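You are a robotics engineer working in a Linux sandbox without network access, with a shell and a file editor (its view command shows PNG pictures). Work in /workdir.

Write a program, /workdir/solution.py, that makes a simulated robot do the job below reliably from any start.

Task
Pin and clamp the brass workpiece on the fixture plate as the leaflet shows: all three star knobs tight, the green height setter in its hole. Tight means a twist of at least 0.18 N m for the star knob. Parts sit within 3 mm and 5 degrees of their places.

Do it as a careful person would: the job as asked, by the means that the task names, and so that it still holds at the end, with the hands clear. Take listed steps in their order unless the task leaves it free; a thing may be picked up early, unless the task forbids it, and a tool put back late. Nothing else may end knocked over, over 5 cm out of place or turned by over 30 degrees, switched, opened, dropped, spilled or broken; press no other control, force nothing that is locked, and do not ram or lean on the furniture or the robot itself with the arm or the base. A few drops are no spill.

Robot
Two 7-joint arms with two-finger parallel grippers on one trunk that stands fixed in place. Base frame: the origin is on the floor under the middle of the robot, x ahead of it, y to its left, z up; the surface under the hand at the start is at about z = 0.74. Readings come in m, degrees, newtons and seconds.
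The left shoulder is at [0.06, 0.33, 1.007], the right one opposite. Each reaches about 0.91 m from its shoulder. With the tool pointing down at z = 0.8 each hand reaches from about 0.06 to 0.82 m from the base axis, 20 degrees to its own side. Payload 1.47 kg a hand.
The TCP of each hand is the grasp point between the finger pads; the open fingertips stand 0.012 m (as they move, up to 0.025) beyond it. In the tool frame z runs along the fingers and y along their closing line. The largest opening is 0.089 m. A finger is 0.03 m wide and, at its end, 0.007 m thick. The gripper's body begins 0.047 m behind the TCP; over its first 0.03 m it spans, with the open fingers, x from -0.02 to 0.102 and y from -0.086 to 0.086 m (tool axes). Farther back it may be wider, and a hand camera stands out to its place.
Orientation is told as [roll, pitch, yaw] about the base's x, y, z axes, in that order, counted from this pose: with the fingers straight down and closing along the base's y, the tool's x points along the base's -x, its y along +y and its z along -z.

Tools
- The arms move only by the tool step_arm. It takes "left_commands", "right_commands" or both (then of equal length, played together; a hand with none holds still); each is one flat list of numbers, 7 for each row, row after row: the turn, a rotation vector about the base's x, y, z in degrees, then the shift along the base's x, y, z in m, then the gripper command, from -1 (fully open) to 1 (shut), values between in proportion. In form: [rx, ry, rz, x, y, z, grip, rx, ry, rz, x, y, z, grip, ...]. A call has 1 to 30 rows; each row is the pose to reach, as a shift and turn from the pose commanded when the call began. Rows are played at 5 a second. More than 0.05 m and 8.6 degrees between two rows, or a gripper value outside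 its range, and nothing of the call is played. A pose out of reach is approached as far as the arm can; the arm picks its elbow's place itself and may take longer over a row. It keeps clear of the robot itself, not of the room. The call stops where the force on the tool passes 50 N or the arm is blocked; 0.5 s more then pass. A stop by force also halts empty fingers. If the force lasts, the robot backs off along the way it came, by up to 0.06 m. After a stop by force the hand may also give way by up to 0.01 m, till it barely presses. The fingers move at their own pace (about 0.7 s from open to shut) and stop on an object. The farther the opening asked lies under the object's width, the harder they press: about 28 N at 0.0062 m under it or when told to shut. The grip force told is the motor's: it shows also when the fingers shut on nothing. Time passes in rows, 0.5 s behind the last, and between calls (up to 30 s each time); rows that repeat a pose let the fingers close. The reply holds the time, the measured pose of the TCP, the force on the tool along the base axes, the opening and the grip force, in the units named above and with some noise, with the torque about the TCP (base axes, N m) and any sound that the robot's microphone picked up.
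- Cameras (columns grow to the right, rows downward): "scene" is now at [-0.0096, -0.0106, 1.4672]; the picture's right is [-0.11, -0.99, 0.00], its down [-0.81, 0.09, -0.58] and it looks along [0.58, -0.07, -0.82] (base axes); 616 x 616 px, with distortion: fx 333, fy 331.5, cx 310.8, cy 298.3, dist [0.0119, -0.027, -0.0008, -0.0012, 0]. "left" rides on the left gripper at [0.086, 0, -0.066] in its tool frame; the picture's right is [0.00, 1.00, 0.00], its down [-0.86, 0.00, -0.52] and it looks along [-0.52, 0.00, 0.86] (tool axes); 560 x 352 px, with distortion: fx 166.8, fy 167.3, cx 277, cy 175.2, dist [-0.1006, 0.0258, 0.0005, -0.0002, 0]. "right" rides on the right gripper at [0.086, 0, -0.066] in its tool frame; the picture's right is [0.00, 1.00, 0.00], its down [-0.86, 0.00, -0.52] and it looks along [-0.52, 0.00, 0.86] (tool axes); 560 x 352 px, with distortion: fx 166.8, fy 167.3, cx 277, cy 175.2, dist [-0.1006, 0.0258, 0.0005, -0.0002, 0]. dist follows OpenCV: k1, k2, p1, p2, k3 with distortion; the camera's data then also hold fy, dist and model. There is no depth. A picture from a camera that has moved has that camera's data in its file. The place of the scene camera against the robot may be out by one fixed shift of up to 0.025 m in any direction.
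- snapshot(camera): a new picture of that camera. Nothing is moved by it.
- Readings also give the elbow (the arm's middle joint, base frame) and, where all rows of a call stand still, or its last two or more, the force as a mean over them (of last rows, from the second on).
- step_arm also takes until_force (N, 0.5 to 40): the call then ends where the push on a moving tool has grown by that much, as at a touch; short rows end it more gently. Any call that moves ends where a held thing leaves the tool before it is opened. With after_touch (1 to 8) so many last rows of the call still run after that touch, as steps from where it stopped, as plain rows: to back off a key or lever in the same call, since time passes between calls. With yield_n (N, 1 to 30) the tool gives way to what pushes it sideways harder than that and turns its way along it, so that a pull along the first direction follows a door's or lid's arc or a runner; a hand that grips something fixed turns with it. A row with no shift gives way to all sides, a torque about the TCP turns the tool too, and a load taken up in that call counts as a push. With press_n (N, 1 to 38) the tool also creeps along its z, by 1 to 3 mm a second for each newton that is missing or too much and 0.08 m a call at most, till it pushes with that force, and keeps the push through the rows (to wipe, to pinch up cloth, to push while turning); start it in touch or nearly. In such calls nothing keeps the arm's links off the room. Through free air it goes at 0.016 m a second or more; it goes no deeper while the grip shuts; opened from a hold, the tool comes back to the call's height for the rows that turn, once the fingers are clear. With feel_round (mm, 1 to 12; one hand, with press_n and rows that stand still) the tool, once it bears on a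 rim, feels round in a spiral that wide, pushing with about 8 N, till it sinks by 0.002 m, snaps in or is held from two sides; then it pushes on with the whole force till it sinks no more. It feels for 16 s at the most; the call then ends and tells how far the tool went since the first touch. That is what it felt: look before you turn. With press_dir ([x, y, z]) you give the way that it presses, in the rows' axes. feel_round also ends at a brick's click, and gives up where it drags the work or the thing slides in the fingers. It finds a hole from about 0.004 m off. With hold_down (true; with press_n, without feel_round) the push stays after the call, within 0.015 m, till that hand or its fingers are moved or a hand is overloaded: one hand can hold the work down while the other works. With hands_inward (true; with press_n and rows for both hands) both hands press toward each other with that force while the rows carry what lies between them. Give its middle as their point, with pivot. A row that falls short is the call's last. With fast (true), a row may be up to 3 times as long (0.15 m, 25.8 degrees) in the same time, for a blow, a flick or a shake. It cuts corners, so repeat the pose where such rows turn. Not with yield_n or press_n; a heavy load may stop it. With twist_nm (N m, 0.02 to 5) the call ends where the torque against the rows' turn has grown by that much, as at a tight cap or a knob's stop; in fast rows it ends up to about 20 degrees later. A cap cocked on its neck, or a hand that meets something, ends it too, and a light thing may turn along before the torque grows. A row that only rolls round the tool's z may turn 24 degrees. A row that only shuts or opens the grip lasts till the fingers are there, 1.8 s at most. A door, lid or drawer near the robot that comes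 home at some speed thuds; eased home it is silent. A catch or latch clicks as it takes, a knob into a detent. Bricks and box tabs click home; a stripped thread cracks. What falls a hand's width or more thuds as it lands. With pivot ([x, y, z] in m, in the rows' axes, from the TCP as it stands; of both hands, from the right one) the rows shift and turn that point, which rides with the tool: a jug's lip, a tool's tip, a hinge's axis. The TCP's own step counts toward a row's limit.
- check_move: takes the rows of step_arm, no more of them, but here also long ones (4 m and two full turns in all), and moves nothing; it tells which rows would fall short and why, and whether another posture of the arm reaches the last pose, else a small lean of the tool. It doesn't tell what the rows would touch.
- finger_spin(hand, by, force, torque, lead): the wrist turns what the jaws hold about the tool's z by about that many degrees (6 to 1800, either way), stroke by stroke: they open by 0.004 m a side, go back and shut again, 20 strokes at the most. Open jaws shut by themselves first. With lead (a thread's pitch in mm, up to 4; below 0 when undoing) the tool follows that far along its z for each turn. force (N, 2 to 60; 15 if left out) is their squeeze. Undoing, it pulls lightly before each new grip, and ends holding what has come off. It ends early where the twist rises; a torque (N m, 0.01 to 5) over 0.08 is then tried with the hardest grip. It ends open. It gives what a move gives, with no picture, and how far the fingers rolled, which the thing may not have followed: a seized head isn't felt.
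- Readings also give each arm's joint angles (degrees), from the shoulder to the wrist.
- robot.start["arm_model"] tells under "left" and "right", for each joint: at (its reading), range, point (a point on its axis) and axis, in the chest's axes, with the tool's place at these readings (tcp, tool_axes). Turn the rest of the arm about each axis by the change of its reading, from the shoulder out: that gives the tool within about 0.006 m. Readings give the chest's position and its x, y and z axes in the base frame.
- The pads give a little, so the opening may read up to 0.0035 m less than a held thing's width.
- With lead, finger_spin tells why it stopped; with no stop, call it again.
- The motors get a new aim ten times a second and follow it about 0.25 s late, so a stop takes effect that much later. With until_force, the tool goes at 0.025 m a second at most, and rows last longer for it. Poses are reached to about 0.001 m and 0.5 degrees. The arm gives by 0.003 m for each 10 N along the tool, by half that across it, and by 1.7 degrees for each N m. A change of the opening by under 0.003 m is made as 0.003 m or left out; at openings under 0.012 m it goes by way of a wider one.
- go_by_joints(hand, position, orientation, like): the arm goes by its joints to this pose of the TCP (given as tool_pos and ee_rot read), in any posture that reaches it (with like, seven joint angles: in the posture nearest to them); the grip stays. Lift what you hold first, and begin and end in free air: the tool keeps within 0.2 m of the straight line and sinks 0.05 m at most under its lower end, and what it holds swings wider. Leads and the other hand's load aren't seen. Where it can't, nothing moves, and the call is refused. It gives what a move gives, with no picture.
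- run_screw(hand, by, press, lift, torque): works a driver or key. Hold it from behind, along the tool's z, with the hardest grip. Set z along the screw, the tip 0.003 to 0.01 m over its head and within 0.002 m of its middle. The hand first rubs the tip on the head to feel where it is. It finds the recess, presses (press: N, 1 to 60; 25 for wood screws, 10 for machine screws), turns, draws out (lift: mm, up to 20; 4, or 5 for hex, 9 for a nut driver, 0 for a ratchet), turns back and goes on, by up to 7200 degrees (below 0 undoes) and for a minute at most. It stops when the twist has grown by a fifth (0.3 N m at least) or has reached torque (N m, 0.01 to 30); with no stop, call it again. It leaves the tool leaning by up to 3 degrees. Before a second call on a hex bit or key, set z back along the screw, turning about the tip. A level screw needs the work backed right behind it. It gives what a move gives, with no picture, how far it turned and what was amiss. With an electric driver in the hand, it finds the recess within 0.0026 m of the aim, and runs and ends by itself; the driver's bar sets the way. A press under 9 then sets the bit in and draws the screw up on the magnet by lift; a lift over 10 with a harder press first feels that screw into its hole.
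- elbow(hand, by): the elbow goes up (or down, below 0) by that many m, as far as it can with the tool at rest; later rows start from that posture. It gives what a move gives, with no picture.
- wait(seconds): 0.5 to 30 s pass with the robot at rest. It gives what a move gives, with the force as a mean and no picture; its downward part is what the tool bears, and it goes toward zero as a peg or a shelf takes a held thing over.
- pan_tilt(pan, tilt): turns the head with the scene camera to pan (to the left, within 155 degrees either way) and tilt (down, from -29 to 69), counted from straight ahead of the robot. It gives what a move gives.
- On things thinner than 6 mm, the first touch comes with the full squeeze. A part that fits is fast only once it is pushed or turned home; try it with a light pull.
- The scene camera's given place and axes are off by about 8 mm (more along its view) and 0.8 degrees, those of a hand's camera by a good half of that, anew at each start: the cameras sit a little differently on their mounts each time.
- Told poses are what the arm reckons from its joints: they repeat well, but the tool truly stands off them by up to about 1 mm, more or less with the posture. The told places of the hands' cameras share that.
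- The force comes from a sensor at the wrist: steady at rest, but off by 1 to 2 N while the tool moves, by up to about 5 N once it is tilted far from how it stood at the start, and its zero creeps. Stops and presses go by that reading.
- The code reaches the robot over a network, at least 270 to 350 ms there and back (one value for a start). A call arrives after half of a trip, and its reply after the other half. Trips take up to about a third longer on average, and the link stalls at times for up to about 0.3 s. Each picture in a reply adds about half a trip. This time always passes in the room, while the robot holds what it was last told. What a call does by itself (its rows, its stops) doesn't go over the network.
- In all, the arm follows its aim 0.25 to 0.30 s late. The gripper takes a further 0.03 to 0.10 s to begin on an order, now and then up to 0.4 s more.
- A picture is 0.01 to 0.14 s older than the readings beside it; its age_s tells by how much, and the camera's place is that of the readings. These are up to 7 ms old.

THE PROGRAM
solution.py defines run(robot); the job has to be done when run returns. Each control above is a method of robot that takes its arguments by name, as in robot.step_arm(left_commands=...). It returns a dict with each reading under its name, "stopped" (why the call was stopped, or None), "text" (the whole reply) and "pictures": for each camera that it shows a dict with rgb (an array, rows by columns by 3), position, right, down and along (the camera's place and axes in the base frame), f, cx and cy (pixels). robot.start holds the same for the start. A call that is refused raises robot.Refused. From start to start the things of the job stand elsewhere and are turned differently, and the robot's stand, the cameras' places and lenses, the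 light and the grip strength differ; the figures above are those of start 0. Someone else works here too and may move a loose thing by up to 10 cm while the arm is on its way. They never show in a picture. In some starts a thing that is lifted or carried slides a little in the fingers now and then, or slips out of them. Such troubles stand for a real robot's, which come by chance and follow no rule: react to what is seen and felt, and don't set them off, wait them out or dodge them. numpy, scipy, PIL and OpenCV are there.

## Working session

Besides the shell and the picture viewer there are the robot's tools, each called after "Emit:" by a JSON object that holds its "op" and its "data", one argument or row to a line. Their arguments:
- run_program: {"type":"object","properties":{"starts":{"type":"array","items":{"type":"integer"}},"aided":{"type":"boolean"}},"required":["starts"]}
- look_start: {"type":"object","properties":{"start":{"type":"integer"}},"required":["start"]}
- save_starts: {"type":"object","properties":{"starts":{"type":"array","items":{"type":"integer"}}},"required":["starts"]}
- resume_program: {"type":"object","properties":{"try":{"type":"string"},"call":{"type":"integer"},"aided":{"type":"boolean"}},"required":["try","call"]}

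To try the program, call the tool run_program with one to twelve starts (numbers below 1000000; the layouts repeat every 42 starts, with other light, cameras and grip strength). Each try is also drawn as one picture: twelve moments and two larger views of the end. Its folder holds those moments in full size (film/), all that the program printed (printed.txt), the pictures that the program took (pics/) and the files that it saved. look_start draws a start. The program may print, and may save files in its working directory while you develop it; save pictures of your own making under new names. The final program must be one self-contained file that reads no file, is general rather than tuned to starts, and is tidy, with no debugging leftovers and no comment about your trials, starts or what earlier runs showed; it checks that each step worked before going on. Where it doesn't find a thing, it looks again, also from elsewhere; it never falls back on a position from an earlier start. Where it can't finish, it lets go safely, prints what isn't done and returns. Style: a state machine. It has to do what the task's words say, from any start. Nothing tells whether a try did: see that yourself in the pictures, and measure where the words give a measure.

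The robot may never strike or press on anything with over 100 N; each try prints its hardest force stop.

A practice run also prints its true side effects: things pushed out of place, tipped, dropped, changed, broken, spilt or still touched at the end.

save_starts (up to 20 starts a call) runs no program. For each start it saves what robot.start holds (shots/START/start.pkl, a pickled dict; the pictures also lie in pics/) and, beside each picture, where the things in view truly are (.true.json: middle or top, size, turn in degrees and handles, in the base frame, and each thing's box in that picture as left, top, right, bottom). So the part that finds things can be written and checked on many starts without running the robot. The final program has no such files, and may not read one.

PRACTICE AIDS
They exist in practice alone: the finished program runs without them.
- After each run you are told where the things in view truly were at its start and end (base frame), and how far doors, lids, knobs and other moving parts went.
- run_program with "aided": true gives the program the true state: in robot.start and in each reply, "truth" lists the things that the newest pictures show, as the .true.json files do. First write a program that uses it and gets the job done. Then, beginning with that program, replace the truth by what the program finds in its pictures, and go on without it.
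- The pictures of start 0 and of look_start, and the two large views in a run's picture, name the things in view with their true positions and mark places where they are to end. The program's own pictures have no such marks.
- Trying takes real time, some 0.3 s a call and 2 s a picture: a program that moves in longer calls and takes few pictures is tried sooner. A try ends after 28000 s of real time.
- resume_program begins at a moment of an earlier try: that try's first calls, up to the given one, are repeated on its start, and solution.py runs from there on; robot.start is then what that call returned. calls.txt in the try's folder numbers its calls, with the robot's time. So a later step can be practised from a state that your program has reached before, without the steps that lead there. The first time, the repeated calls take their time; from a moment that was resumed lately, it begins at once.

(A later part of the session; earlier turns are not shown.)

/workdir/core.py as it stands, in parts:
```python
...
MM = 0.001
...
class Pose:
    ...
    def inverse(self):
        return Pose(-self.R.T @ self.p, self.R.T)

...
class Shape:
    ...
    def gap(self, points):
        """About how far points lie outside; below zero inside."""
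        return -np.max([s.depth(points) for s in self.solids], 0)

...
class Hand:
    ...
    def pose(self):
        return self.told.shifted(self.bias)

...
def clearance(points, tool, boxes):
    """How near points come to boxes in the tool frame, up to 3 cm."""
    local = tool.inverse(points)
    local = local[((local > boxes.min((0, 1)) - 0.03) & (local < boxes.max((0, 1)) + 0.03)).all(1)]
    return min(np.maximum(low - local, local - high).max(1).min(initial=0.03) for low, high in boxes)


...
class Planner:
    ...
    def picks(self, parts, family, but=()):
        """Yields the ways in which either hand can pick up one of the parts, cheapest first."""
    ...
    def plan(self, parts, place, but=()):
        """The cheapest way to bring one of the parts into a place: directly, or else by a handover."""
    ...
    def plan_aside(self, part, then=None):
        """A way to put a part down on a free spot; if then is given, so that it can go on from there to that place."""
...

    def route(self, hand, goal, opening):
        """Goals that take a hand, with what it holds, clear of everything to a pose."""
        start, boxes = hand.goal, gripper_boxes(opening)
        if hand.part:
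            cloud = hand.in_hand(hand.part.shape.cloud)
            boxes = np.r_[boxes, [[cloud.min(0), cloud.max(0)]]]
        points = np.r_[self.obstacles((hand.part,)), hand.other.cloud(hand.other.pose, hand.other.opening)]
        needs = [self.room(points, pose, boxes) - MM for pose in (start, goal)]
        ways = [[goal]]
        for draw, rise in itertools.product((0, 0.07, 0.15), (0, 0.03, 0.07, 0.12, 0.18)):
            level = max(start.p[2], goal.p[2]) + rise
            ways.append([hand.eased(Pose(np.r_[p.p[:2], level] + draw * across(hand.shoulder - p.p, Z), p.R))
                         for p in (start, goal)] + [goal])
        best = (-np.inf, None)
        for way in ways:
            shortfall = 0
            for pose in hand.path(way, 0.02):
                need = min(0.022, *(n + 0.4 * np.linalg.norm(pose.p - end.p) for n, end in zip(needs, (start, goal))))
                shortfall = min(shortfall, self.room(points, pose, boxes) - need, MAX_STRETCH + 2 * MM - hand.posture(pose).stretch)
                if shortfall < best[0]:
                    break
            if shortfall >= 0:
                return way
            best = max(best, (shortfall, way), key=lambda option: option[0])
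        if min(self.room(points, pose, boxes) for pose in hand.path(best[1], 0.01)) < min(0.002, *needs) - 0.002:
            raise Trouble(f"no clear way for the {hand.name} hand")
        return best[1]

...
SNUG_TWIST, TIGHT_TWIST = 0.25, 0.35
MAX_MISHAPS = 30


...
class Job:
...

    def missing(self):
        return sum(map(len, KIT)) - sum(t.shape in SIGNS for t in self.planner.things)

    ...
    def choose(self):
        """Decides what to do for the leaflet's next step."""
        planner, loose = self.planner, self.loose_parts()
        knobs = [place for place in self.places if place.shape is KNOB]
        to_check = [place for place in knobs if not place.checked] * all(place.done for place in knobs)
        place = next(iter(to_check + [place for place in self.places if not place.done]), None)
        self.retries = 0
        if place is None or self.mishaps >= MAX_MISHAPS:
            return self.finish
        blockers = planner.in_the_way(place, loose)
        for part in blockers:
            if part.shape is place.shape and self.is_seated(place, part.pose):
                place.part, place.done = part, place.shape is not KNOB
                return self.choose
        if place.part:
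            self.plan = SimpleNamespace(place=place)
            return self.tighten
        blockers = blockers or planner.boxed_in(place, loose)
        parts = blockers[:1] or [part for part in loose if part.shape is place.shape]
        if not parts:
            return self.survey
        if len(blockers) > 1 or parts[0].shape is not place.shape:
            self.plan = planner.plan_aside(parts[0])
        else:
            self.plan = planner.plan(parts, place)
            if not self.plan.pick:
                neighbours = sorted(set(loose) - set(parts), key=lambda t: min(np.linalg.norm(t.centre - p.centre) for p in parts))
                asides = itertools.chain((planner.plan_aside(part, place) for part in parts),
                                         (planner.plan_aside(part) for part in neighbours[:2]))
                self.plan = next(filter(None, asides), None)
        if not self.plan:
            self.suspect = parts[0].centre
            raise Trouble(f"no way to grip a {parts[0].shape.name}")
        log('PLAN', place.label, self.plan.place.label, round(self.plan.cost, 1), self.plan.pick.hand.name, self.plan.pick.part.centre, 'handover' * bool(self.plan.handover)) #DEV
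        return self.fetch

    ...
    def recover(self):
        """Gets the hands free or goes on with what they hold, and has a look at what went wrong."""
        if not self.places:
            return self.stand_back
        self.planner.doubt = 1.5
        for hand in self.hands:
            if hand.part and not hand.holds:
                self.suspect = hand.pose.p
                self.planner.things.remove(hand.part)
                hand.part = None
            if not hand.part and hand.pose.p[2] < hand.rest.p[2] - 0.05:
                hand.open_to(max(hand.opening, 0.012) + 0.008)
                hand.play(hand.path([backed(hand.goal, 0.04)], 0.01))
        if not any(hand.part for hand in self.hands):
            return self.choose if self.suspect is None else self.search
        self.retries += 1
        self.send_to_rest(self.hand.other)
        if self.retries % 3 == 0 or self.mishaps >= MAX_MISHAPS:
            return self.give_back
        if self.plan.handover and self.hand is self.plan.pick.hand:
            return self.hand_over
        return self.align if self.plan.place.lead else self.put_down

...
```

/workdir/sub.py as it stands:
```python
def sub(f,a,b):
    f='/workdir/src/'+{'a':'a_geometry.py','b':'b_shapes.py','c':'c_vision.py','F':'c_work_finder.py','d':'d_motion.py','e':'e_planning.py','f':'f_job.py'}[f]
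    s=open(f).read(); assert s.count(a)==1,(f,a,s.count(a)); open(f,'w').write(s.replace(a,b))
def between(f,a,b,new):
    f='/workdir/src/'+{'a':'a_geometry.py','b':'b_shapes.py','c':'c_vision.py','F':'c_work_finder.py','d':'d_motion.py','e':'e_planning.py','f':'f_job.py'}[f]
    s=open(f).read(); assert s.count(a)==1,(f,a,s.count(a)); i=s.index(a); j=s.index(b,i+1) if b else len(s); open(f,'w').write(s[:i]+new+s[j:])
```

```bash
cd /workdir && cat src/d_motion.py; cat dev/full.py dev/drop.py dev_head.py replay.py
```

```text
# ---------------------------------------------------------------- arms

DOWN = np.diag([-1.0, 1.0, -1.0])
UPPER_ARM, FOREARM, WRIST_OFFSET, TOOL_LENGTH = 0.2977, 0.3512, 0.076, 0.247
MAX_STRETCH, MAX_ROLL = 0.643, 168
Posture = collections.namedtuple("Posture", "stretch roll bend wrist elbow")


class Trouble(Exception):
    """A step did not go as planned."""


def tool_axes(direction, yaw):
    return swing(-Z, direction) @ turn(Z, yaw) @ DOWN


def yaw_of(axes):
    upright = swing(axes[:, 2], -Z) @ axes @ DOWN
    return np.degrees(np.arctan2(upright[1, 0], upright[0, 0]))


def wrapped(degrees):
    return (degrees + 180) % 360 - 180


def across(v, axis):
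    """The direction of the part of v that is square to the axis."""
    return unit(v - (v @ axis) * axis)


class Link:
    """The robot's controls, with the newest readings."""

    def __init__(self, robot):
        self.robot = robot
        self.reading = robot.start

    def call(self, control, **arguments):
        try:
            reply = getattr(self.robot, control)(**arguments)
        except self.robot.Refused as refusal:
            raise Trouble(f"{control} was refused: {refusal}") from None
        if "left_tool_pos" in reply:
            self.reading = reply
        return reply

    def picture(self, camera):
        return self.call("snapshot", camera=camera)["pictures"][camera]


class Hand:
    """One arm with its gripper and camera. Poses are in the frame in which the plate was measured."""

    def __init__(self, link, name):
        self.link, self.name = link, name
        self.side = 1 if name == "left" else -1
        self.shoulder = np.array(link.reading["chest position"]) + link.robot.start["arm_model"][name]["point"][0]
        self.rest = Pose((0.44, 0.5 * self.side, 0.98), tool_axes(-Z, 90 * self.side))
        self.bias, self.mount = np.zeros(3), Pose()
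        self.aim, self.grip = self.told, -1.0
        self.part, self.in_hand, self.as_gripped, self.width = None, None, None, 0
        self.other = None

    def read(self, what):
        return np.array(self.link.reading[f"{self.name}_{what}"], float)

    @property
    def told(self):
        return Pose(self.read("tool_pos"), Rotation.from_euler("xyz", self.read("ee_rot"), True).as_matrix() @ DOWN)

    @property
    def pose(self):
        return self.told.shifted(self.bias)

    @property
    def goal(self):
        return self.aim.shifted(self.bias)

    @property
    def opening(self):
        return float(self.read("width"))

    @property
    def holds(self):
        return self.part is not None and self.opening > 0.6 * self.width

    def misses(self, way, degrees):
        """Whether the tool stands farther than this from where it was sent."""
        return (np.linalg.norm(self.told.p - self.aim.p) > way
                or np.linalg.norm(turn_vector(self.told.R @ self.aim.R.T)) > degrees)

    def posture(self, pose):
        """The arm for a tool pose, with the elbow up. Bend is the sine of the wrist's bend below the forearm."""
        behind = pose.p - TOOL_LENGTH * pose.axis
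        elbow = self.shoulder + 0.2 * Z
        for _ in range(3):
            inward = across(elbow - behind, pose.axis)
            wrist = behind + WRIST_OFFSET * inward
            stretch, line = np.linalg.norm(wrist - self.shoulder), unit(wrist - self.shoulder)
            along = min(0.999 * UPPER_ARM, (stretch ** 2 + UPPER_ARM ** 2 - FOREARM ** 2) / (2 * stretch))
            elbow = self.shoulder + along * line + np.sqrt(abs(UPPER_ARM ** 2 - along ** 2)) * across(Z, line)
        x, y, _ = inward @ pose.R
        forearm = unit(wrist - elbow)
        bend = (0.975 * across(-line, forearm) - 0.22 * forearm) @ pose.axis
        return Posture(stretch, self.side * np.degrees(np.arctan2(-y, -x)), bend, wrist, elbow)

    def strain(self, pose):
        """What a pose costs the arm; infinite where it is out of reach."""
        stretch, roll, bend, _, _ = self.posture(pose)
        if not 0.28 < stretch < MAX_STRETCH or abs(roll) > MAX_ROLL or bend < 0.05:
            return np.inf
        return (stretch ** 2 + (max(0, stretch - 0.61) / 0.025) ** 2 + (max(0, 0.42 - stretch) / 0.07) ** 2
                + max(0, abs(roll) - 135) / 30 + max(0, 0.3 - bend) / 0.2)

    def eased(self, pose, stretch=0.62):
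        """The pose, drawn in towards the shoulder as far as the arm needs."""
        while self.posture(pose).stretch > stretch:
            pose = pose.shifted(0.003 * across(self.shoulder - pose.p, Z))
        return pose

    def cloud(self, pose, opening):
        """Points on the gripper and the forearm."""
        *_, wrist, elbow = self.posture(pose)
        spine = np.r_[np.linspace(pose.p - 0.3 * pose.axis, wrist, 4), np.linspace(wrist, elbow, 14)]
        return np.r_[pose(gripper_cloud(round(opening, 3))),
                     (spine[:, None] + 0.05 * np.r_[np.eye(3), -np.eye(3)]).reshape(-1, 3)]

    def unwound_yaw(self, pose, roll=None):
        roll = self.posture(pose).roll if roll is None else roll
        outward = pose.p - TOOL_LENGTH * pose.axis - self.shoulder
        near = np.degrees(np.arctan2(outward[1], outward[0])) + self.side * (roll + 180)
        return near + wrapped(yaw_of(pose.R) - near)

    def path(self, goals, pace=0.045, sweep=8.2):
        """Poses, one for each row, through the goals; the wrist turns the way that its last joint allows."""
        poses, start = [], self.goal
        yaw = self.unwound_yaw(start, self.read("joint angles")[6])
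        for goal in goals:
            slight = np.linalg.norm(turn_vector(goal.R @ start.R.T)) < 8 and np.linalg.norm(goal.p - start.p) < 0.08
            end = yaw + wrapped(yaw_of(goal.R) - yaw) if slight else self.unwound_yaw(goal)
            tip = turn_vector(swing(start.axis, goal.axis))
            count = max(1, int(np.ceil(np.linalg.norm(goal.p - start.p) / pace)),
                        int(np.ceil(np.hypot(np.linalg.norm(tip), end - yaw) / sweep)))
            while True:
                leg = [Pose(start.p + s * (goal.p - start.p), tool_axes(turn(tip, s) @ start.axis, yaw + s * (end - yaw)))
                       for s in np.arange(count + 1) / count]
                if max(np.linalg.norm(turn_vector(b.R @ a.R.T)) for a, b in zip(leg, leg[1:])) <= sweep + 0.1:
                    break
                count += 1
            poses += leg[1:] + [goal]
            start, yaw = goal, end
        return poses

    def play(self, poses, **options):
        """Plays poses as rows; tells why the robot stopped, if it did."""
        poses = [p.shifted(-self.bias) for p in poses]
        while poses:
            rows = []
            for pose in poses[:30]:
                spin = turn_vector(pose.R @ self.aim.R.T)
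                if np.linalg.norm(spin) > 170:
                    break
                rows.append([*spin, *(pose.p - self.aim.p), self.grip])
            reply = self.link.call("step_arm", **{f"{self.name}_commands": np.ravel(rows).tolist()}, **options)
            self.aim, poses = poses[len(rows) - 1], poses[len(rows):]
            log('      miss', self.name, (self.told.p - self.aim.p) / MM, turn_vector(self.told.R @ self.aim.R.T).round(2), 'F', self.read('force'), 'w', self.opening, 'q', self.read('joint angles'), 'n', self.link.robot.n) #DEV
            if reply["stopped"] or ("out of reach" in reply["text"] and self.misses(2 * MM, 1.5)):
                self.aim = self.told
                return reply["stopped"] or "out of reach"
        return None

        self.grip = float(np.clip(1 - 2 * opening / FULL_OPENING, -1, 1))

    def move(self, *goals, pace=0.045):
        """Goes through free air to the goals, and once more to the last if it has ended beside it."""
        stop = self.play(self.path(goals, pace))
        if not stop and self.misses(0.9 * MM, 0.8):
            stop = self.play([self.goal])
        if not stop and self.misses(0.9 * MM, 0.8):
            self.aim = self.told
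            stop = self.play(self.path(goals[-1:], 0.005))
        if stop:
            raise Trouble(f"the {self.name} hand stopped: {stop}")

    def feel(self, *goals, force, pace=0.005):
        """Goes through the goals till the push grows by that force; tells whether it did."""
        stop = self.play(self.path(goals, pace), until_force=force)
        if stop and "as much as was asked" not in stop:
            raise Trouble(f"the {self.name} hand stopped: {stop}")
        return bool(stop)

    def open_to(self, opening):
        self.set_grip(opening)
        self.play([self.goal])

    def go_by_joints(self, pose):
        """Takes up a pose with the elbow up and the upper arm unrolled."""
        _, roll, _, wrist, elbow = self.posture(pose)
        outward = wrist - self.shoulder
        like = [-self.side * np.degrees(np.arctan2(outward[1], outward[0])), angle_between(elbow - self.shoulder, Z) - 10,
                0, 110, 0, 75, roll]
        self.aim = pose.shifted(-self.bias)
        try:
            self.link.call("go_by_joints", hand=self.name, position=self.aim.p.tolist(), like=like,
                           orientation=Rotation.from_matrix(pose.R @ DOWN).as_euler("xyz", True).tolist())
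        finally:
            if self.misses(2 * MM, 2):
                self.aim = self.told

    def raise_elbow(self):
        """Brings the elbow back up where it has drifted to the side."""
        _, lift, twist, *_ = self.read("joint angles")
        if abs(twist) > 25 and abs(lift) > 12:
            self.link.call("elbow", hand=self.name, by=0.2)

    def untangle(self):
        """Returns to the usual posture; the tool has to be well clear of everything."""
        self.raise_elbow()
        _, _, twist, _, forearm, wrist, _ = self.read("joint angles")
        if abs(twist) > 25 or abs(forearm) > 90 or wrist < 0:
            self.go_by_joints(self.goal)

    def view(self):
        """A picture from this hand's camera, in which both hands are accounted for."""
        view = View(self.link.picture(self.name), self.mount)
        view.camera = view.camera.shifted(self.bias)
        view.arms = [(gripper_shape(h.opening, h is not self), h.pose) for h in (self, self.other)]
        view.clear()
        return view
STOP=lambda job,name: job.mishaps>=12
STOP=lambda job,name: job.mishaps>=18
_rng=[None]; _state=['']; _dropped=collections.Counter()
_play=Hand.play; _checkpoint=checkpoint
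def checkpoint(job,state):
    _state[0]=state.__name__; _state[1:]=[job]; _checkpoint(job,state)
def play(self,poses,**options):
    if _rng[0] is None: _rng[0]=np.random.default_rng(int(abs(self.link.robot.start['right_tool_pos'][0])*1e4)+int(self.link.robot.start['pictures']['scene']['rgb'].sum())%1000)
    r=_rng[0]
    if self.part and _state[0] in('align','hand_over') and len(poses)>6 and not options and sum(_dropped.values())<6 and _dropped[self.part.shape]<2 and r.random()<0.36:
        k=int(len(poses)*r.uniform(0.45,1.0)); _dropped[self.part.shape]+=1
        _play(self,poses[:k-1]); self.set_grip(self.opening+0.008); _play(self,poses[k-1:k+1])
        log('DROP',self.part.shape.name,(self.pose@self.in_hand)(self.part.shape.centre).round(3),'plate',_state[1].planner.plate.p.round(3))
        self.open_to(0)
        raise Trouble('test drop '+self.part.shape.name)
    return _play(self,poses,**options)
Hand.play=play


# ---------------------------------------------------------------- DEV
import pickle, time, traceback, io
def log(*a):
    with open('log.txt','a') as f: f.write(' '.join(str(v) for v in a)+'\n')
np.set_printoptions(suppress=True, precision=4, linewidth=200)
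class Recorder:
    def __init__(s, robot):
        s._r=robot; s.Refused=robot.Refused; s.start=robot.start; s.n=0; s.clock=0
        s.f=open('calls.pkl','wb'); pickle.dump(('start',{},robot.start),s.f)
    def __getattr__(s,name):
        def call(**kw):
            try: rep=getattr(s._r,name)(**kw)
            except s.Refused as e:
                pickle.dump((name,kw,('refused',str(e))),s.f); log('REFUSED',name,e); raise
            s.n+=1; s.clock=rep.get('clock',s.clock)
            pickle.dump((name,kw,rep),s.f); s.f.flush()
            extra=[l for l in rep['text'].split('\n') if not l.startswith(('clock','left_','right_','chest','head','taken','left joints','right joints'))]
            if extra and name!='check_move': log(f'   [{s.n} t={s.clock}]',name,{k:v for k,v in kw.items() if 'commands' not in k},extra)
            return rep
        return call

import os
TRUTH={}
NAMES={'dowel pin':PIN,'black heel post':POST,'green height setter':SETTER,'star knob':KNOB,'brown spoil board':BOARD,'brass workpiece':WORKPIECE,'red strap clamp':CLAMP,'pin holder':PIN_HOLDER,'knob holder':KNOB_HOLDER}
def log_things(job):
    for t in job.planner.things:
        if t.shape in SIGNS or t.shape is LEAFLET: log('   thing',t.shape.name,t.centre.round(3),int(angle_between(t.pose.axis,Z)))
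FITS=[0]
def log_fit(tag,finder,shape,before,pose,tool=None):
    B=np.eye(3) if tool is None else tool.R
    FITS[0]+=1
    log('   fit',FITS[0],tag,shape.name,((pose(shape.centre)-before(shape.centre))@B/MM).round(2),(turn_vector(pose.R@before.R.T)@B).round(2),'merit',np.round(finder.merit(shape,pose),2),[round(edge_support(shape,pose,v)[1],2) for v in finder.views])
    ims=[]
    for v in finder.views:
        pts,px,_=v.outline(shape,pose); ok=v.shows(pts,px); c=v.project(pose(shape.centre))
        r=max(30,np.abs(px-c).max()*1.25); k=150/r
        im=cv2.warpAffine(v.rgb,np.array([[k,0,150-k*c[0]],[0,k,150-k*c[1]]]),(300,300),flags=cv2.INTER_CUBIC)
        im=(255*(im/255.)**0.7).astype(np.uint8)
        for p,o in zip(px,ok):
            if o: cv2.circle(im,tuple(np.round((p-c)*k+150).astype(int).tolist()),1,(255,0,255),-1)
        cv2.putText(im,f'{FITS[0]} {tag}',(3,14),0,.5,(255,255,0)); ims.append(im)
    cv2.imwrite(f'fit_{FITS[0]:03d}.png',np.hstack(ims)[...,::-1])
SHAPES={k:v for k,v in list(globals().items()) if isinstance(v,Shape)}
class Pk(pickle.Pickler):
    def persistent_id(s,o):
        if isinstance(o,Shape): return next(k for k,v in SHAPES.items() if v is o)
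        if isinstance(o,Recorder): return 'robot'
        if isinstance(o,type) and o.__name__ in ('Pose','Thing','Ground','Planner','Place','Grasp','Hand','Link','Job','View','Solid','Finder') and o is globals()[o.__name__]: return 'class:'+o.__name__
class Un(pickle.Unpickler):
    def persistent_load(s,k): return s.robot if k=='robot' else globals()[k[6:]] if k.startswith('class:') else SHAPES[k]
def checkpoint(job,state):
    if job.places:
        r=job.link.reading; job.link.reading={k:v for k,v in r.items() if k!='pictures'}
        os.makedirs('ck',exist_ok=True)
        with open(f'ck/{job.link.robot.n:04d}.pkl','wb') as f: Pk(f).dump((job,state.__name__))
    if STOP(job,state.__name__): raise SystemError('stop')
STOP=lambda job,name: False
RESUME=None; FIRST=['stand_back']; PATCH=lambda job: None
def run(robot):
    robot=Recorder(robot)
    try:
        if RESUME:
            u=Un(open(f'/workdir/runs/{RESUME[0]}/ck/{RESUME[1]:04d}.pkl','rb')); u.robot=robot; job,name=u.load(); robot.n=RESUME[1]
            FIRST[0]=RESUME[2] if len(RESUME)>2 else name; job.link.reading=robot.start if 'left_tool_pos' in robot.start else job.link.reading; PATCH(job)
        else: job=Job(robot)
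        job.run()
    except Exception as e:
        log(traceback.format_exc()); print('ERR',repr(e)[:200])
    print('t',robot.clock,'cpu',round(time.process_time()))
"""from replay import *; job,state,robot = restore('010_start1', 56)"""
import os,sys,pickle
sys.path.insert(0,'/workdir')
from common import calls
exec(''.join(open(f'/workdir/src/{f}').read() for f in sorted(os.listdir('/workdir/src')) if f.endswith('.py'))+open('/workdir/dev_head.py').read())
os.makedirs('/workdir/runs/tmp',exist_ok=True); os.chdir('/workdir/runs/tmp')
def log(*a): print(*a) if LOUD[0] and 'miss' not in str(a[0]) else None
LOUD=[True]
def checkpoint(*a): pass
_C={}
def record(run):
    if run not in _C: _C.clear(); _C[run]=[c for c in calls(run) if not isinstance(c[2],tuple)]
    return _C[run]
class Replay(Recorder):
    class Refused(Exception): pass
    def __init__(s,run,n):
        s.c=record(run); s.n=n; s.start=s.c[0][2]; s.off=int(sorted(os.listdir(f'/workdir/runs/{run}/ck'))[0][:4]) if s.c[1][0]!='go_by_joints' else 0
    def __getattr__(s,name):
        def call(**kw):
            s.n+=1
            while s.c[s.n-s.off][0]!=name or s.c[s.n-s.off][1].get('camera')!=kw.get('camera'): s.n+=1
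            return s.c[s.n-s.off][2]
        return call
def restore(run,n):
    r=Replay(run,n); u=Un(open(f'/workdir/runs/{run}/ck/{n:04d}.pkl','rb')); u.robot=r; job,name=u.load()
    return job,getattr(job,name),r
def states(run): return [(l.split()[1],int(l.split()[3])) for l in open(f'/workdir/runs/{run}/log.txt') if l.startswith('STATE')]
def views_at(job,run,ns):
    """views for the snapshot calls with these numbers"""
    c=record(run); off=job.link.robot.off; out=[]
    for n in ns:
        job.link.reading=next(r for _,_,r in c[n-off::-1] if 'left_tool_pos' in r); job.link.robot.n=n-1
        out.append(next(h for h in job.hands if h.name==c[n-off][1]['camera']).view())
    return out
def snaps(run,a,b):
    c=record(run); off=Replay(run,0).off
    return [n for n in range(a,min(b,len(c)+off-1)+1) if c[n-off][0]=='snapshot']
```

```bash
cd /workdir && for d in runs/018_start*; do echo -n "$(basename $d) $(tail -1 $d/printed.txt) asides=$(grep -c 'PLAN.* None ' $d/log.txt); "; done; echo; cat sub.py ft.sh pt.sh lg.sh; cat t25.py; nproc
```

```text
018_start153 t 1444.5 cpu 106 asides=2; 018_start154 t 1380.0 cpu 89 asides=0; 018_start155 t 1484.8 cpu 106 asides=0; 018_start156 t 1509.9 cpu 112 asides=2; 018_start158 t 1414.0 cpu 94 asides=0; 018_start159 t 1403.9 cpu 97 asides=1; 018_start164 t 1445.9 cpu 87 asides=1; 018_start165 t 1447.8 cpu 94 asides=1; 018_start166 t 1568.2 cpu 86 asides=1; 018_start167 t 1396.3 cpu 94 asides=0; 018_start172 t 1363.2 cpu 133 asides=0; 018_start190 t 1570.3 cpu 101 asides=3; 
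def sub(f,a,b):
    f='/workdir/src/'+{'a':'a_geometry.py','b':'b_shapes.py','c':'c_vision.py','F':'c_work_finder.py','d':'d_motion.py','e':'e_planning.py','f':'f_job.py'}[f]
    s=open(f).read(); assert s.count(a)==1,(f,a,s.count(a)); open(f,'w').write(s.replace(a,b))
def between(f,a,b,new):
    f='/workdir/src/'+{'a':'a_geometry.py','b':'b_shapes.py','c':'c_vision.py','F':'c_work_finder.py','d':'d_motion.py','e':'e_planning.py','f':'f_job.py'}[f]
    s=open(f).read(); assert s.count(a)==1,(f,a,s.count(a)); i=s.index(a); j=s.index(b,i+1) if b else len(s); open(f,'w').write(s[:i]+new+s[j:])
(python3 t25.py 009_start{12,0,3} 015_start{86,87,88,90,91,93} > v/o1.txt 2>&1 & python3 t25.py 009_start{14,8,20} 015_start{97,99,100,103,104,108} > v/o2.txt 2>&1; wait); cat v/o1.txt v/o2.txt | cut -c1-260
(python3 t12.py $(seq 0 2 41) > v/p0.txt 2>&1 &  python3 t12.py $(seq 1 2 41) > v/p1.txt 2>&1; wait); cat v/p0.txt v/p1.txt
#!/bin/bash
# lg.sh RUN [pattern]
grep -v -e ' miss' -e '^offer' -e '   thing' -e '\] elbow' runs/$1/log.txt | sed -e "s/stopped in row.*row's line, as far along as the tool got/TOUCH/" -e 's/  */ /g' | cut -c1-260 | grep -E "${2:-.}"
"""finder regression on dumped surveys: t25.py [-v] RUN..."""
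from replay import *
from common import truth
import t7
LOUD[0]='-v' in sys.argv
W=[]
_w=Finder.worth
for run in [a for a in sys.argv[1:] if a[0]!='-']:
    os.chdir('/workdir'); T=truth(int(run.split('start')[1])%42); t0=time.process_time()
    if run.startswith('009'):
        plate,V0,T=t7.views(run); plate=Pose(plate.p); V=[]
        for v in V0:
            n=View.__new__(View); n.__dict__=v.__dict__; n.camera=Pose(v.camera.p,v.camera.R); V.append(n)
    else:
        u=Un(open(f'/workdir/v/survey_{run}.pkl','rb')); u.robot=None; plate,V=u.load()
    os.chdir('/workdir/runs/tmp')
    job=Job.__new__(Job); job.planner=Planner(None,plate); job.places=[]; job.false_finds=[]
    rec={}
    def worth(s,shape,pose):
        w=_w(s,shape,pose); rec[id(pose)]=(w/shape.areas.sum(),pose); return w
    Finder.worth=worth
    job.map_bench(V); o=[]; low=[]
    found=[t for t in job.planner.things if t.shape in SIGNS]
    for g in found:
        c=[t for t in T if NAMES.get(t['name']) is g.shape]; w=rec[id(g.pose)][0]
        if w<.1: low.append('%s %.2f'%(g.shape.name[-5:],w))
        if not c: continue
        t=min(c,key=lambda t:np.linalg.norm(g.centre-t['centre'])); e=(g.centre-t['centre'])*1000; tilt=angle_between(g.pose.axis,Z)
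        if np.abs(e).max()>2.8 or abs(tilt-t.get('tilt',0))>4: o.append('%s %s e%s t%d/%d w%.2f'%(g.shape.name.split()[-1],g.centre.round(3),e.round(0),tilt,t.get('tilt',0),w))
    print(run,'missing',job.missing(),'|'.join(o),'LOW' if low else '',*low,'%.0fs'%(time.process_time()-t0),flush=True)
2
```

```bash
cd /workdir && cat src/c_vision.py
```

```text
# ---------------------------------------------------------------- pictures

# Each material's looks, facing up and facing sideways, as (share, mean, spread) of
# log(red / green), log(blue / green) and log brightness, all relative to the bench mat.
LOOKS = {
    MAT: [[(0.85, (0, 0, 0), (0.03, 0.02, 0.06)), (0.1, (0.07, 0.04, 0.05), (0.04, 0.025, 0.08)),
           (0.05, (0, 0, -0.2), (0.04, 0.03, 0.15))]] * 2,
    BEIGE: [[(1, (0.25, 0.04, 0.58), (0.025, 0.02, 0.14))]] * 2,
    BLACK: [[(0.55, (0.18, 0.19, -0.45), (0.03, 0.03, 0.25)), (0.25, (0.08, 0.09, -0.4), (0.04, 0.035, 0.2)),
             (0.2, (0.2, 0.185, 0.05), (0.02, 0.02, 0.3))],
            [(0.5, (0, 0.08, -1.1), (0.05, 0.045, 0.22)), (0.25, (0.15, 0.18, -0.9), (0.045, 0.035, 0.22)),
             (0.25, (0.2, 0.17, -0.72), (0.022, 0.028, 0.2))]],
    PLASTIC: [[(0.7, (0.22, 0.14, -0.4), (0.025, 0.025, 0.25)), (0.3, (0.14, 0.08, -0.45), (0.04, 0.03, 0.25))],
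              [(0.5, (0.2, 0.13, -0.75), (0.035, 0.03, 0.3)), (0.5, (0.06, 0.04, -1.1), (0.06, 0.04, 0.3))]],
    STEEL: [[(0.7, (0.22, 0.08, 0.45), (0.035, 0.025, 0.22)), (0.3, (0.21, 0.04, -0.1), (0.06, 0.03, 0.3))],
            [(0.55, (0.01, -0.03, -0.3), (0.035, 0.022, 0.12)), (0.25, (0.16, 0.03, -0.05), (0.06, 0.035, 0.3)),
             (0.2, (0.25, 0.07, -0.3), (0.03, 0.025, 0.22))]],
    THREAD: [[(1, (0.21, 0.06, 0), (0.035, 0.025, 0.22))],
             [(0.4, (0.23, 0.08, 0), (0.03, 0.025, 0.3)), (0.6, (0.12, 0.03, -0.3), (0.05, 0.03, 0.16))]],
    RED: [[(1, (1.25, 0.02, -0.1), (0.17, 0.035, 0.16))], [(1, (1.1, -0.04, -0.9), (0.35, 0.05, 0.3))]],
    BRASS: [[(0.75, (0.41, -0.5, 0.35), (0.04, 0.08, 0.2)), (0.25, (0.31, -0.2, 0.9), (0.05, 0.17, 0.15))],
            [(1, (0.22, -0.55, -0.5), (0.11, 0.17, 0.25))]],
    BROWN: [[(1, (0.51, -0.14, 0.13), (0.03, 0.022, 0.12))], [(1, (0.45, -0.18, -0.8), (0.08, 0.05, 0.25))]],
    WOOD: [[(1, (0.49, -0.25, 0.4), (0.035, 0.04, 0.13))], [(1, (0.47, -0.33, -0.48), (0.05, 0.05, 0.2))]],
    GREEN: [[(1, (-0.37, -0.39, -0.1), (0.17, 0.08, 0.2))], [(1, (-0.6, -0.43, -0.63), (0.12, 0.07, 0.21))]],
    WHITE: [[(0.9, (0.22, 0.13, 0.8), (0.022, 0.022, 0.18)), (0.1, (0.22, 0.12, 0.3), (0.025, 0.025, 0.2))],
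            [(0.4, (0.15, 0.09, 0), (0.035, 0.025, 0.3)), (0.6, (0.03, 0.02, -0.4), (0.04, 0.025, 0.17))]],
    PAPER: [[(1, (0.24, 0.09, 0.7), (0.025, 0.022, 0.25))]] * 2,
}
TONE_LOW, TONE_STEP, TONE_COUNT = np.array([-0.9, -0.8, -1.7]), np.array([0.025, 0.025, 0.07]), (100, 46, 42)


def likelihood_tables():
    """Log likelihoods of every tone: per material and facing, and per material as a backdrop."""
    tones = (lattice(*map(np.arange, TONE_COUNT)) + 0.5) * TONE_STEP + TONE_LOW
    faces = np.array([[np.log(sum(share / np.prod(spread) / (1 + (((tones - mean) / spread) ** 2).sum(1) / 5) ** 4
                                  for share, mean, spread in look) + 0.05) for look in LOOKS[material]]
                      for material in range(ANY)], np.float32)
    backdrops = np.r_[faces.max(1), [faces.max((0, 1)) - 1.2]]
    backdrops[PAPER] = np.maximum(backdrops[PAPER], backdrops[ANY])
    return faces, backdrops


FACE_TABLE, BACKDROP_TABLE = likelihood_tables()


class View:
    """A picture with its camera, and maps of the depth and material of what is known to be in it."""

    def __init__(self, picture, mount=Pose()):
        self.told = Pose(picture["position"], np.transpose([picture[k] for k in ("right", "down", "along")]))
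        self.camera = self.told @ mount
        self.focal = np.array([picture["f"], picture.get("fy", picture["f"])])
        self.middle = np.array([picture["cx"], picture["cy"]])
        self.lens = np.array(picture.get("dist", np.zeros(5)), float)
        self.rgb = np.asarray(picture["rgb"], np.uint8)
        self.size = np.array(self.rgb.shape[1::-1])
        self.depth = np.full(self.size[::-1] // 2, np.inf, np.float32)
        self.material = np.full(self.depth.shape, ANY, np.uint8)
        self.in_hole = np.zeros(self.depth.shape, bool)
        self.backdrop = None
        self.arms = []

    def smooth(self):
        return cv2.GaussianBlur(self.rgb, (0, 0), 0.6)

    def tones(self):
        """Each pixel's place in the likelihood tables."""
        logs = np.log(cv2.GaussianBlur(self.rgb.astype(np.float32), (0, 0), 0.8) + 8)
        red, green, blue = np.moveaxis(logs, 2, 0)
        tones = np.dstack([red - green, blue - green, logs.mean(2)])
        mat = (tones[..., 0] < -0.11) & (tones[..., 0] > -0.45) & (tones[..., 1] < 0) & (green > np.log(40))
        if mat.sum() > 500:
            tones -= np.median(tones[mat], 0)
        mat = (np.abs(tones) < [0.1, 0.07, 0.6]).all(2).astype(np.float32)
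        local = cv2.GaussianBlur(cv2.resize(np.dstack([mat * tones[..., 2], mat]), None, fx=0.25, fy=0.25,
                                            interpolation=cv2.INTER_AREA), (0, 0), 3)
        tones[..., 2] -= cv2.resize(local[..., 0] / (local[..., 1] + 0.05), tuple(self.size))
        index = np.clip((tones - TONE_LOW) / TONE_STEP, 0, np.subtract(TONE_COUNT, 1)).astype(int)
        return np.ravel_multi_index(np.moveaxis(index, 2, 0), TONE_COUNT).astype(np.int32)

    def evidence(self, points, material, sideways, against=None):
        """Per point, from -1 to 1, how far its pixel looks like that material and not like the backdrop; and whether it shows."""
        if self.backdrop is None:
            near = np.ones((3, 3), np.uint8)
            plain = (cv2.dilate(self.material, near) == cv2.erode(self.material, near)) & ~self.in_hole
            self.backdrop = np.where(plain, self.material, ANY)
        pixels = self.project(points)
        u, v = np.moveaxis(np.clip(pixels + 0.5, 0, self.size - 1).astype(int), -1, 0)
        tone = self.tones[v, u]
        behind = self.backdrop[v // 2, u // 2] if against is None else against
        odds = FACE_TABLE[material, sideways, tone] - BACKDROP_TABLE[behind, tone]
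        return np.clip(odds / 3, -1, 1), self.shows(points, pixels)

    def project(self, points):
        local = (points - self.camera.p) @ self.camera.R
        xy = local[..., :2] / np.maximum(local[..., 2:], 1e-3)
        k1, k2, p1, p2, k3 = self.lens
        r2 = np.minimum((xy ** 2).sum(-1, keepdims=True), 9)
        bent = xy * (1 + r2 * (k1 + r2 * (k2 + r2 * k3)) + 2 * (xy @ [p2, p1])[..., None]) + r2 * [p2, p1]
        return np.clip(bent * self.focal + self.middle, -1e4, 1e4)

    def rays(self, pixels):
        matrix = np.array([[self.focal[0], 0, self.middle[0]], [0, self.focal[1], self.middle[1]], [0, 0, 1]])
        xy = cv2.undistortPointsIter(np.asarray(pixels, float).reshape(-1, 1, 2), matrix, self.lens, None, None,
                                     (cv2.TERM_CRITERIA_COUNT, 12, 0))
        return unit(at_height(xy[:, 0], 1)) @ self.camera.R.T

    @staticmethod
    def sample(image, pixels, how=cv2.INTER_LINEAR):
        flat = pixels.reshape(-1, 2).astype(np.float32)
        padded = np.r_[flat, np.zeros((1024 - len(flat) % 1024, 2), np.float32)].reshape(-1, 1024, 2)
        values = cv2.remap(image, padded, None, how, borderMode=cv2.BORDER_REPLICATE)
        return values.reshape(-1, *image.shape[2:])[:len(flat)].reshape(*pixels.shape[:-1], *image.shape[2:])

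    def cover(self, shape, pose):
        """Notes that a shape stands here and hides what lies behind it."""
        eye, self.backdrop = pose.inverse(self.camera.p), None
        for solid in shape.solids:
            corners = pose(solid.corners)
            ahead = (corners - self.camera.p) @ self.camera.axis > 5 * MM
            if not ahead.any() or solid.depth(eye) > 0:
                continue
            low, high = np.zeros(2, int), self.size // 2
            if ahead.all():
                pixels = self.project(corners) / 2
                spare = 2 + 0.1 * np.ptp(pixels, axis=0).max()
                low = np.clip(pixels.min(0) - spare, low, high).astype(int)
                high = np.clip(pixels.max(0) + spare, low, high).astype(int)
            if (high > low).all():
                v, u = lattice(np.arange(low[1], high[1]), np.arange(low[0], high[0])).T
                rays = self.half_rays()[v, u] @ (self.camera.R.T @ pose.R)
                depth = solid.entry(eye, rays)
                nearer = depth < self.depth[v, u]
                v, u, depth, rays = v[nearer], u[nearer], depth[nearer], rays[nearer]
                self.depth[v, u], self.material[v, u] = depth, solid.colour
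                hits = eye + rays * depth[:, None]
                self.in_hole[v, u] = False
                for x, y, _ in shape.holes:
                    self.in_hole[v, u] |= np.hypot(hits[:, 0] - x, hits[:, 1] - y) < 7.5 * MM

    def clear(self, ground=None):
        """Forgets all that was covered, but for the robot's own hands."""
        self.depth[:], self.material[:], self.in_hole[:], self.backdrop = np.inf, ANY, False, None
        if ground:
            rays = self.half_rays() @ self.camera.R.T
            way = (ground.level - self.camera.p[2]) / np.minimum(rays[..., 2:], -1e-3)
            self.material[:] = ground.material_at(self.camera.p + rays * way)
        for shape, pose in self.arms:
            self.cover(shape, pose)
        self.depth = cv2.erode(self.depth, np.ones((3, 3)))

    known_rays = {}

    def half_rays(self):
        key = (*self.focal, *self.middle)
        if key not in self.known_rays:
            pixels = lattice(*(np.arange(n) * 2 + 0.5 for n in self.depth.shape))[:, ::-1]
            self.known_rays[key] = (self.rays(pixels) @ self.camera.R).reshape(*self.depth.shape, 3)
        return self.known_rays[key]

    def shows(self, points, pixels=None):
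        pixels = self.project(points) if pixels is None else pixels
        inside = ((pixels > 4) & (pixels < self.size - 5)).all(-1)
        distance = np.linalg.norm(points - self.camera.p, axis=-1)
        return inside & (distance < self.sample(self.depth, (pixels - 0.5) / 2, cv2.INTER_NEAREST) + 3 * MM)

    def weight(self, points):
        return np.minimum(1, 0.2 ** 2 / ((points - self.camera.p) ** 2).sum(-1))

    def outline(self, shape, pose):
        """The shape's visible edge points, their pixels, and the edges' normals in the picture."""
        points, tangents = shape.edges(pose.inverse(self.camera.p))
        points, tangents = pose(points), tangents @ pose.R.T
        pixels = self.project(points)
        normals = unit(self.project(points + 0.1 * MM * tangents) - pixels)[:, ::-1] * [1, -1]
        return points, pixels, normals

    def find_edges(self, pixels, normals, reach):
        """Per point, the offset along its normal to the likeliest edge, and that edge's weight."""
        steps = np.arange(-reach - 1, reach + 1.01, 0.5)
        profile = self.sample(self.smooth, pixels[:, None] + steps[:, None] * normals[:, None], cv2.INTER_CUBIC)
        profile = profile.astype(np.float32)
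        slope = np.linalg.norm(profile[:, 2:] - profile[:, :-2], axis=-1)
        before, here, after = slope[:, :-2], slope[:, 1:-1], slope[:, 2:]
        peaks = np.where((here >= before) & (here > after), here, 0)
        best = (np.sqrt(peaks) * np.exp(-0.5 * (steps[2:-2] / reach * 1.3) ** 2)).argmax(1)
        before, here, after, peak = (a[np.arange(len(best)), best] for a in (before, here, after, peaks))
        offset = steps[2:-2][best] + 0.25 * (after - before) / np.maximum(2 * here - before - after, 1e-3)
        contrast = peak / (profile.mean((1, 2)) + 25)
        return np.clip(offset, -reach, reach), np.clip((contrast - 0.04) / 0.15, 0, 1)


def refine(shape, pose, views, slack, reaches=(4, 3, 2, 1.5), basis=np.eye(3)):
    """Fits a shape's pose to the edges in the views.

    slack holds the expected errors of the given pose along and about the basis' axes,
    in millimetres and degrees.
    """
    scale = np.r_[np.array(slack[:3]) * MM, np.radians(slack[3:])]
    moved = np.zeros(6)
    for reach in reaches:
        centre, terms = pose(shape.centre), []
        for view in views:
            points, pixels, normals = view.outline(shape, pose)
            seen = view.shows(points, pixels)
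            if seen.sum() < 6:
                continue
            points, pixels, normals = points[seen], pixels[seen], normals[seen]
            offset, weight = view.find_edges(pixels, normals, reach)
            pull = np.stack([((view.project(points + 1e-5 * e) - pixels) * normals).sum(1) / 1e-5
                             for e in np.eye(3)], 1)
            per_pixel = min(1.0, shape.step * view.focal[0] / np.linalg.norm(centre - view.camera.p) / 2)
            terms.append(np.c_[np.c_[pull @ basis, np.cross(points - centre, pull) @ basis] * scale,
                               offset, weight * per_pixel])
        if not terms:
            break
        terms = np.concatenate(terms)
        jacobian, offset, weight = terms[:, :6], terms[:, 6], terms[:, 7]
        step = np.zeros(6)
        for spread in (reach / 1.5, reach / 2.5, reach / 4):
            w = weight / (1 + ((offset - jacobian @ step) / spread) ** 2) ** 2 / 0.7 ** 2
            step = np.linalg.solve((jacobian.T * w) @ jacobian + np.eye(6), (jacobian.T * w) @ offset - moved)
        moved += step
        step *= scale
        pose = pose.turned(cv2.Rodrigues(basis @ step[3:])[0], centre).shifted(basis @ step[:3])
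    return pose


def edge_support(shape, pose, view):
    """How many of the shape's edge points show in a view, and what share lies on edges there."""
    points, pixels, normals = view.outline(shape, pose)
    seen = view.shows(points, pixels)
    if not seen.any():
        return 0, 0.0
    offset, weight = view.find_edges(pixels[seen], normals[seen], 2)
    return seen.sum(), float(np.mean(weight * np.exp(-0.5 * (offset / 0.8) ** 2)))


def plan_view(view, image, centre, half, step):
    """The image laid out on a level patch round a centre; also the patch's points."""
    xs, ys = (np.arange(-round(h / step), round(h / step) + 1) * step for h in half)
    points = (at_height(lattice(xs, ys), 0) + centre).reshape(len(xs), len(ys), 3)
    return view.sample(image, view.project(points)), points


def match_plate(view, centre, reach, step, rises, yaws):
    """Matches the plate's pattern of holes and inserts round a guess of its top's middle."""
    grey = np.log(view.rgb.astype(np.float32).min(2) + 10)
    colour = view.rgb.astype(np.float32)
    yellow = (colour[..., 0] - colour[..., 2]) / (colour.sum(2) + 30)
    half = np.array([0.085, 0.130])
    detail = lambda image: image - cv2.GaussianBlur(image, (0, 0), 10 * MM / step)
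    best = (-1, None)
    for rise, yaw in itertools.product(rises, yaws):
        flat = plan_view(view, grey, np.zeros(3), half, step)[1] @ turn(Z, yaw)
        gaps = np.linalg.norm(flat[:, :, None, :2] - PLATE.holes[:, :2], axis=-1)
        face = (PLATE.solids[0].depth(flat + 5 * MM * Z) > 0) & (gaps.min(-1) > 6 * MM)
        inserts = gaps[..., PLATE.holes[:, 2] < 5 * MM].min(-1) < 8 * MM
        score = 0
        for image, pattern, weight in ((grey, face, 0.7), (yellow, inserts, 0.3)):
            patch, points = plan_view(view, image, centre + rise * Z, half + reach, step)
            score = score + weight * cv2.matchTemplate(detail(patch), detail(pattern.astype(np.float32)),
                                                       cv2.TM_CCOEFF_NORMED)
        i, j = np.unravel_index(score.argmax(), score.shape)
        if score[i, j] > best[0]:
            top = points[i + face.shape[0] // 2, j + face.shape[1] // 2]
            best = (score[i, j], Pose(top - PLATE_HEIGHT * Z, turn(Z, yaw)))
    return best


def sight_plate(view, guess):
    """The plate's pose from the centres of its open holes, starting within 3 mm; None if too few show."""
    grey = view.rgb.astype(np.float32).mean(2)
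    holes = at_height(PLATE.holes[PLATE.holes[:, 2] > 5 * MM, :2], PLATE_HEIGHT)
    ring, radii = at_height(circle(1), 0), np.arange(2, 10.5, 0.25) * MM
    harmonics = np.c_[ring[:, :2], np.ones(len(ring))]
    pose = guess
    for tolerance in (1.0, 0.6, 0.3, 0.3):
        points = pose(holes[:, None, None] + ring[:, None] * radii[:, None])
        profile = view.sample(grey, view.project(points))
        dark, bright = profile[..., :4].mean(-1, keepdims=True), profile[..., -4:].mean(-1, keepdims=True)
        rim = radii[0] + 0.25 * MM * np.clip((bright - profile) / (bright - dark + 1e-3), 0, 1).sum(-1)
        fit = rim @ np.linalg.pinv(harmonics).T
        good = (((rim - fit @ harmonics.T).std(1) < tolerance * MM) & (bright > 1.4 * dark).all((1, 2))
                & view.shows(points[:, :, -1]).all(1))
        if good.sum() < 10:
            return None
        local = view.camera.inverse(pose(holes + at_height(fit[:, :2], 0)))[good]
        start = view.camera.inverse @ pose
        spin, shift = cv2.solvePnPRefineLM(holes[good], local[:, :2] / local[:, 2:], np.eye(3), None,
                                           cv2.Rodrigues(start.R)[0], start.p.reshape(3, 1).copy())
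        pose = view.camera @ Pose(shift.ravel(), cv2.Rodrigues(spin)[0])
    return pose


def calibrate(sightings):
    """From (told camera pose, plate pose in that camera) pairs: the camera's mount error and the plate's pose."""
    first = sightings[0][0] @ sightings[0][1]

    def unpack(x):
        return (Pose(x[:3] * MM, cv2.Rodrigues(np.radians(x[3:6]))[0]),
                Pose(first.p + x[6:9] * MM, turn(Z, x[9])))

    def misfit(x):
        mount, plate = unpack(x)
        seen = [told @ mount @ relative for told, relative in sightings]
        errors = [np.r_[(s.p - plate.p) / MM, 2 * turn_vector(s.R @ plate.R.T)] for s in seen]
        return np.r_[np.ravel(errors), x[:3] / 40, x[3:6] / 4]

    result = least_squares(misfit, np.zeros(10), loss="soft_l1", f_scale=0.5)
    return (*unpack(result.x), np.abs(result.fun[:-6]).reshape(-1, 6).max(1))
```

```bash
cd /workdir && python3 - <<'E'
from sub import *
sub('f','MAX_MISHAPS = 30\n','MAX_MISHAPS, MAX_SECONDS = 30, 3600\n')
sub('f','''    def missing(self):
''','''    def patience_is_out(self):
        return self.mishaps >= MAX_MISHAPS or self.link.reading["clock"] > MAX_SECONDS

    def missing(self):
''')
sub('f','if place is None or self.mishaps >= MAX_MISHAPS:','if place is None or self.patience_is_out():')
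sub('f','if self.retries % 3 == 0 or self.mishaps >= MAX_MISHAPS:','if self.retries % 3 == 0 or self.patience_is_out():')
between('f','''        if len(blockers) > 1 or parts[0].shape is not place.shape:
''','''        if not self.plan:
            self.suspect = parts[0].centre''','''        self.plan = next(filter(None, planner.ways(parts, place, loose, len(blockers) > 1)), None)
''')
sub('e','''    def route(self, hand, goal, opening):''','''    def hindrances(self, parts, place, loose):
        """The loose parts that stand where a hand has to go to grip one of these parts, or to fill the place."""
        found = []
        for part in parts:
            others = [t for t in loose if t is not part]
            _, pick = next(self.picks([part], any_grasps, others), (0, None))
            found += [t for t in others if pick and clearance(t.cloud, pick.pose @ pick.held, pick.grasp.boxes) < MM]
        return found + [t for t in loose if t not in parts and place.shape.gap(place.pose.inverse(t.cloud)).min() < 0.03]

    def ways(self, parts, place, loose, crowded):
        """Yields plans or None, the most direct first, for getting on with these parts towards filling a place."""
        if crowded or parts[0].shape is not place.shape:
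            yield self.plan_aside(parts[0])
        else:
            yield self.plan(parts, place)
            yield from (self.plan_aside(part, place) for part in parts)
        yield from map(self.plan_aside, self.hindrances(parts, place, loose))

    def route(self, hand, goal, opening):''')
E
grep -n "\.plan(" src/*.py t12.py
```

```text
src/e_planning.py:309:                if not then or self.plan([Thing(part.shape, place.pose)], then, (part,)).cost < 6 + checks:
src/e_planning.py:330:            yield self.plan(parts, place)
t12.py:41:        plan=P.plan(parts,pl)
t12.py:45:                if a: b.pose=a.place.pose; out.append('RELOC'); plan=P.plan([b],pl); break
```

```bash
cd /workdir && python3 - <<'E'
from sub import *
between('e','''    def ways(self, parts, place, loose, crowded):''','''    def route(self, hand, goal, opening):''','''    def ways(self, parts, place, loose, crowded):
        """Yields plans or None, the most direct first, for getting on with these parts towards filling a place."""
        if crowded or parts[0].shape is not place.shape:
            yield self.plan_aside(parts[0])
        else:
            direct = self.plan(parts, place)
            yield direct.pick and direct
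            yield from (self.plan_aside(part, place) for part in parts)
        yield from map(self.plan_aside, self.hindrances(parts, place, loose))

''')
E
for s in 157 161 223 213; do echo == $s; ./lg.sh 019_start$s 'DROP|TROUBLE|STATE (search|survey|finish)' | tail -12; ls -la runs/019_start$s/calls.pkl; done
```

```text
== 157
DROP dowel pin [ 0.578 -0.068 0.817] plate [ 0.617 -0.11 0.739]
TROUBLE test drop dowel pin 
STATE search 130.2 63 29
STATE survey 145.8 73 31
TROUBLE the dowel pin does not sit as it should 
STATE search 319.3 156 58
STATE survey 339.9 168 60
STATE survey 420.1 218 81
STATE survey 536.8 272 104
STATE survey 639.4 323 125
STATE finish 639.4 323 125
-rw-r--r-- 1 agent agent 74996469 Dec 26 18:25 runs/019_start157/calls.pkl
== 161
DROP dowel pin [0.569 0.003 0.858] plate [ 0.619 -0.012 0.74 ]
TROUBLE test drop dowel pin 
STATE search 191.2 94 33
STATE survey 214.2 108 35
STATE survey 293.1 157 55
STATE survey 393.3 208 78
STATE survey 494.9 257 101
STATE survey 596.7 306 122
STATE finish 596.7 306 122
-rw-r--r-- 1 agent agent 72002446 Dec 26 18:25 runs/019_start161/calls.pkl
== 223
DROP dowel pin [0.525 0.089 0.858] plate [0.569 0.039 0.74 ]
TROUBLE test drop dowel pin 
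STATE search 176.7 94 34
STATE survey 196.4 105 36
STATE survey 271.3 154 57
STATE survey 365.1 203 79
STATE survey 477.3 255 102
STATE survey 573.7 305 124
STATE finish 573.7 305 124
-rw-r--r-- 1 agent agent 71998946 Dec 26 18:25 runs/019_start223/calls.pkl
== 213
DROP strap clamp [ 0.559 -0.021 0.834] plate [ 0.618 -0.11 0.74 ]
TROUBLE test drop strap clamp 
STATE search 743.0 403 68
DROP strap clamp [ 0.593 -0.184 0.803] plate [ 0.618 -0.11 0.74 ]
TROUBLE test drop strap clamp 
STATE search 841.4 455 72
STATE survey 858.6 467 73
STATE survey 949.9 518 86
STATE survey 1044.9 571 100
STATE survey 1150.4 624 113
STATE survey 1243.9 676 128
STATE finish 1243.9 676 128
-rw-r--r-- 1 agent agent 127108172 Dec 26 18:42 runs/019_start213/calls.pkl
```

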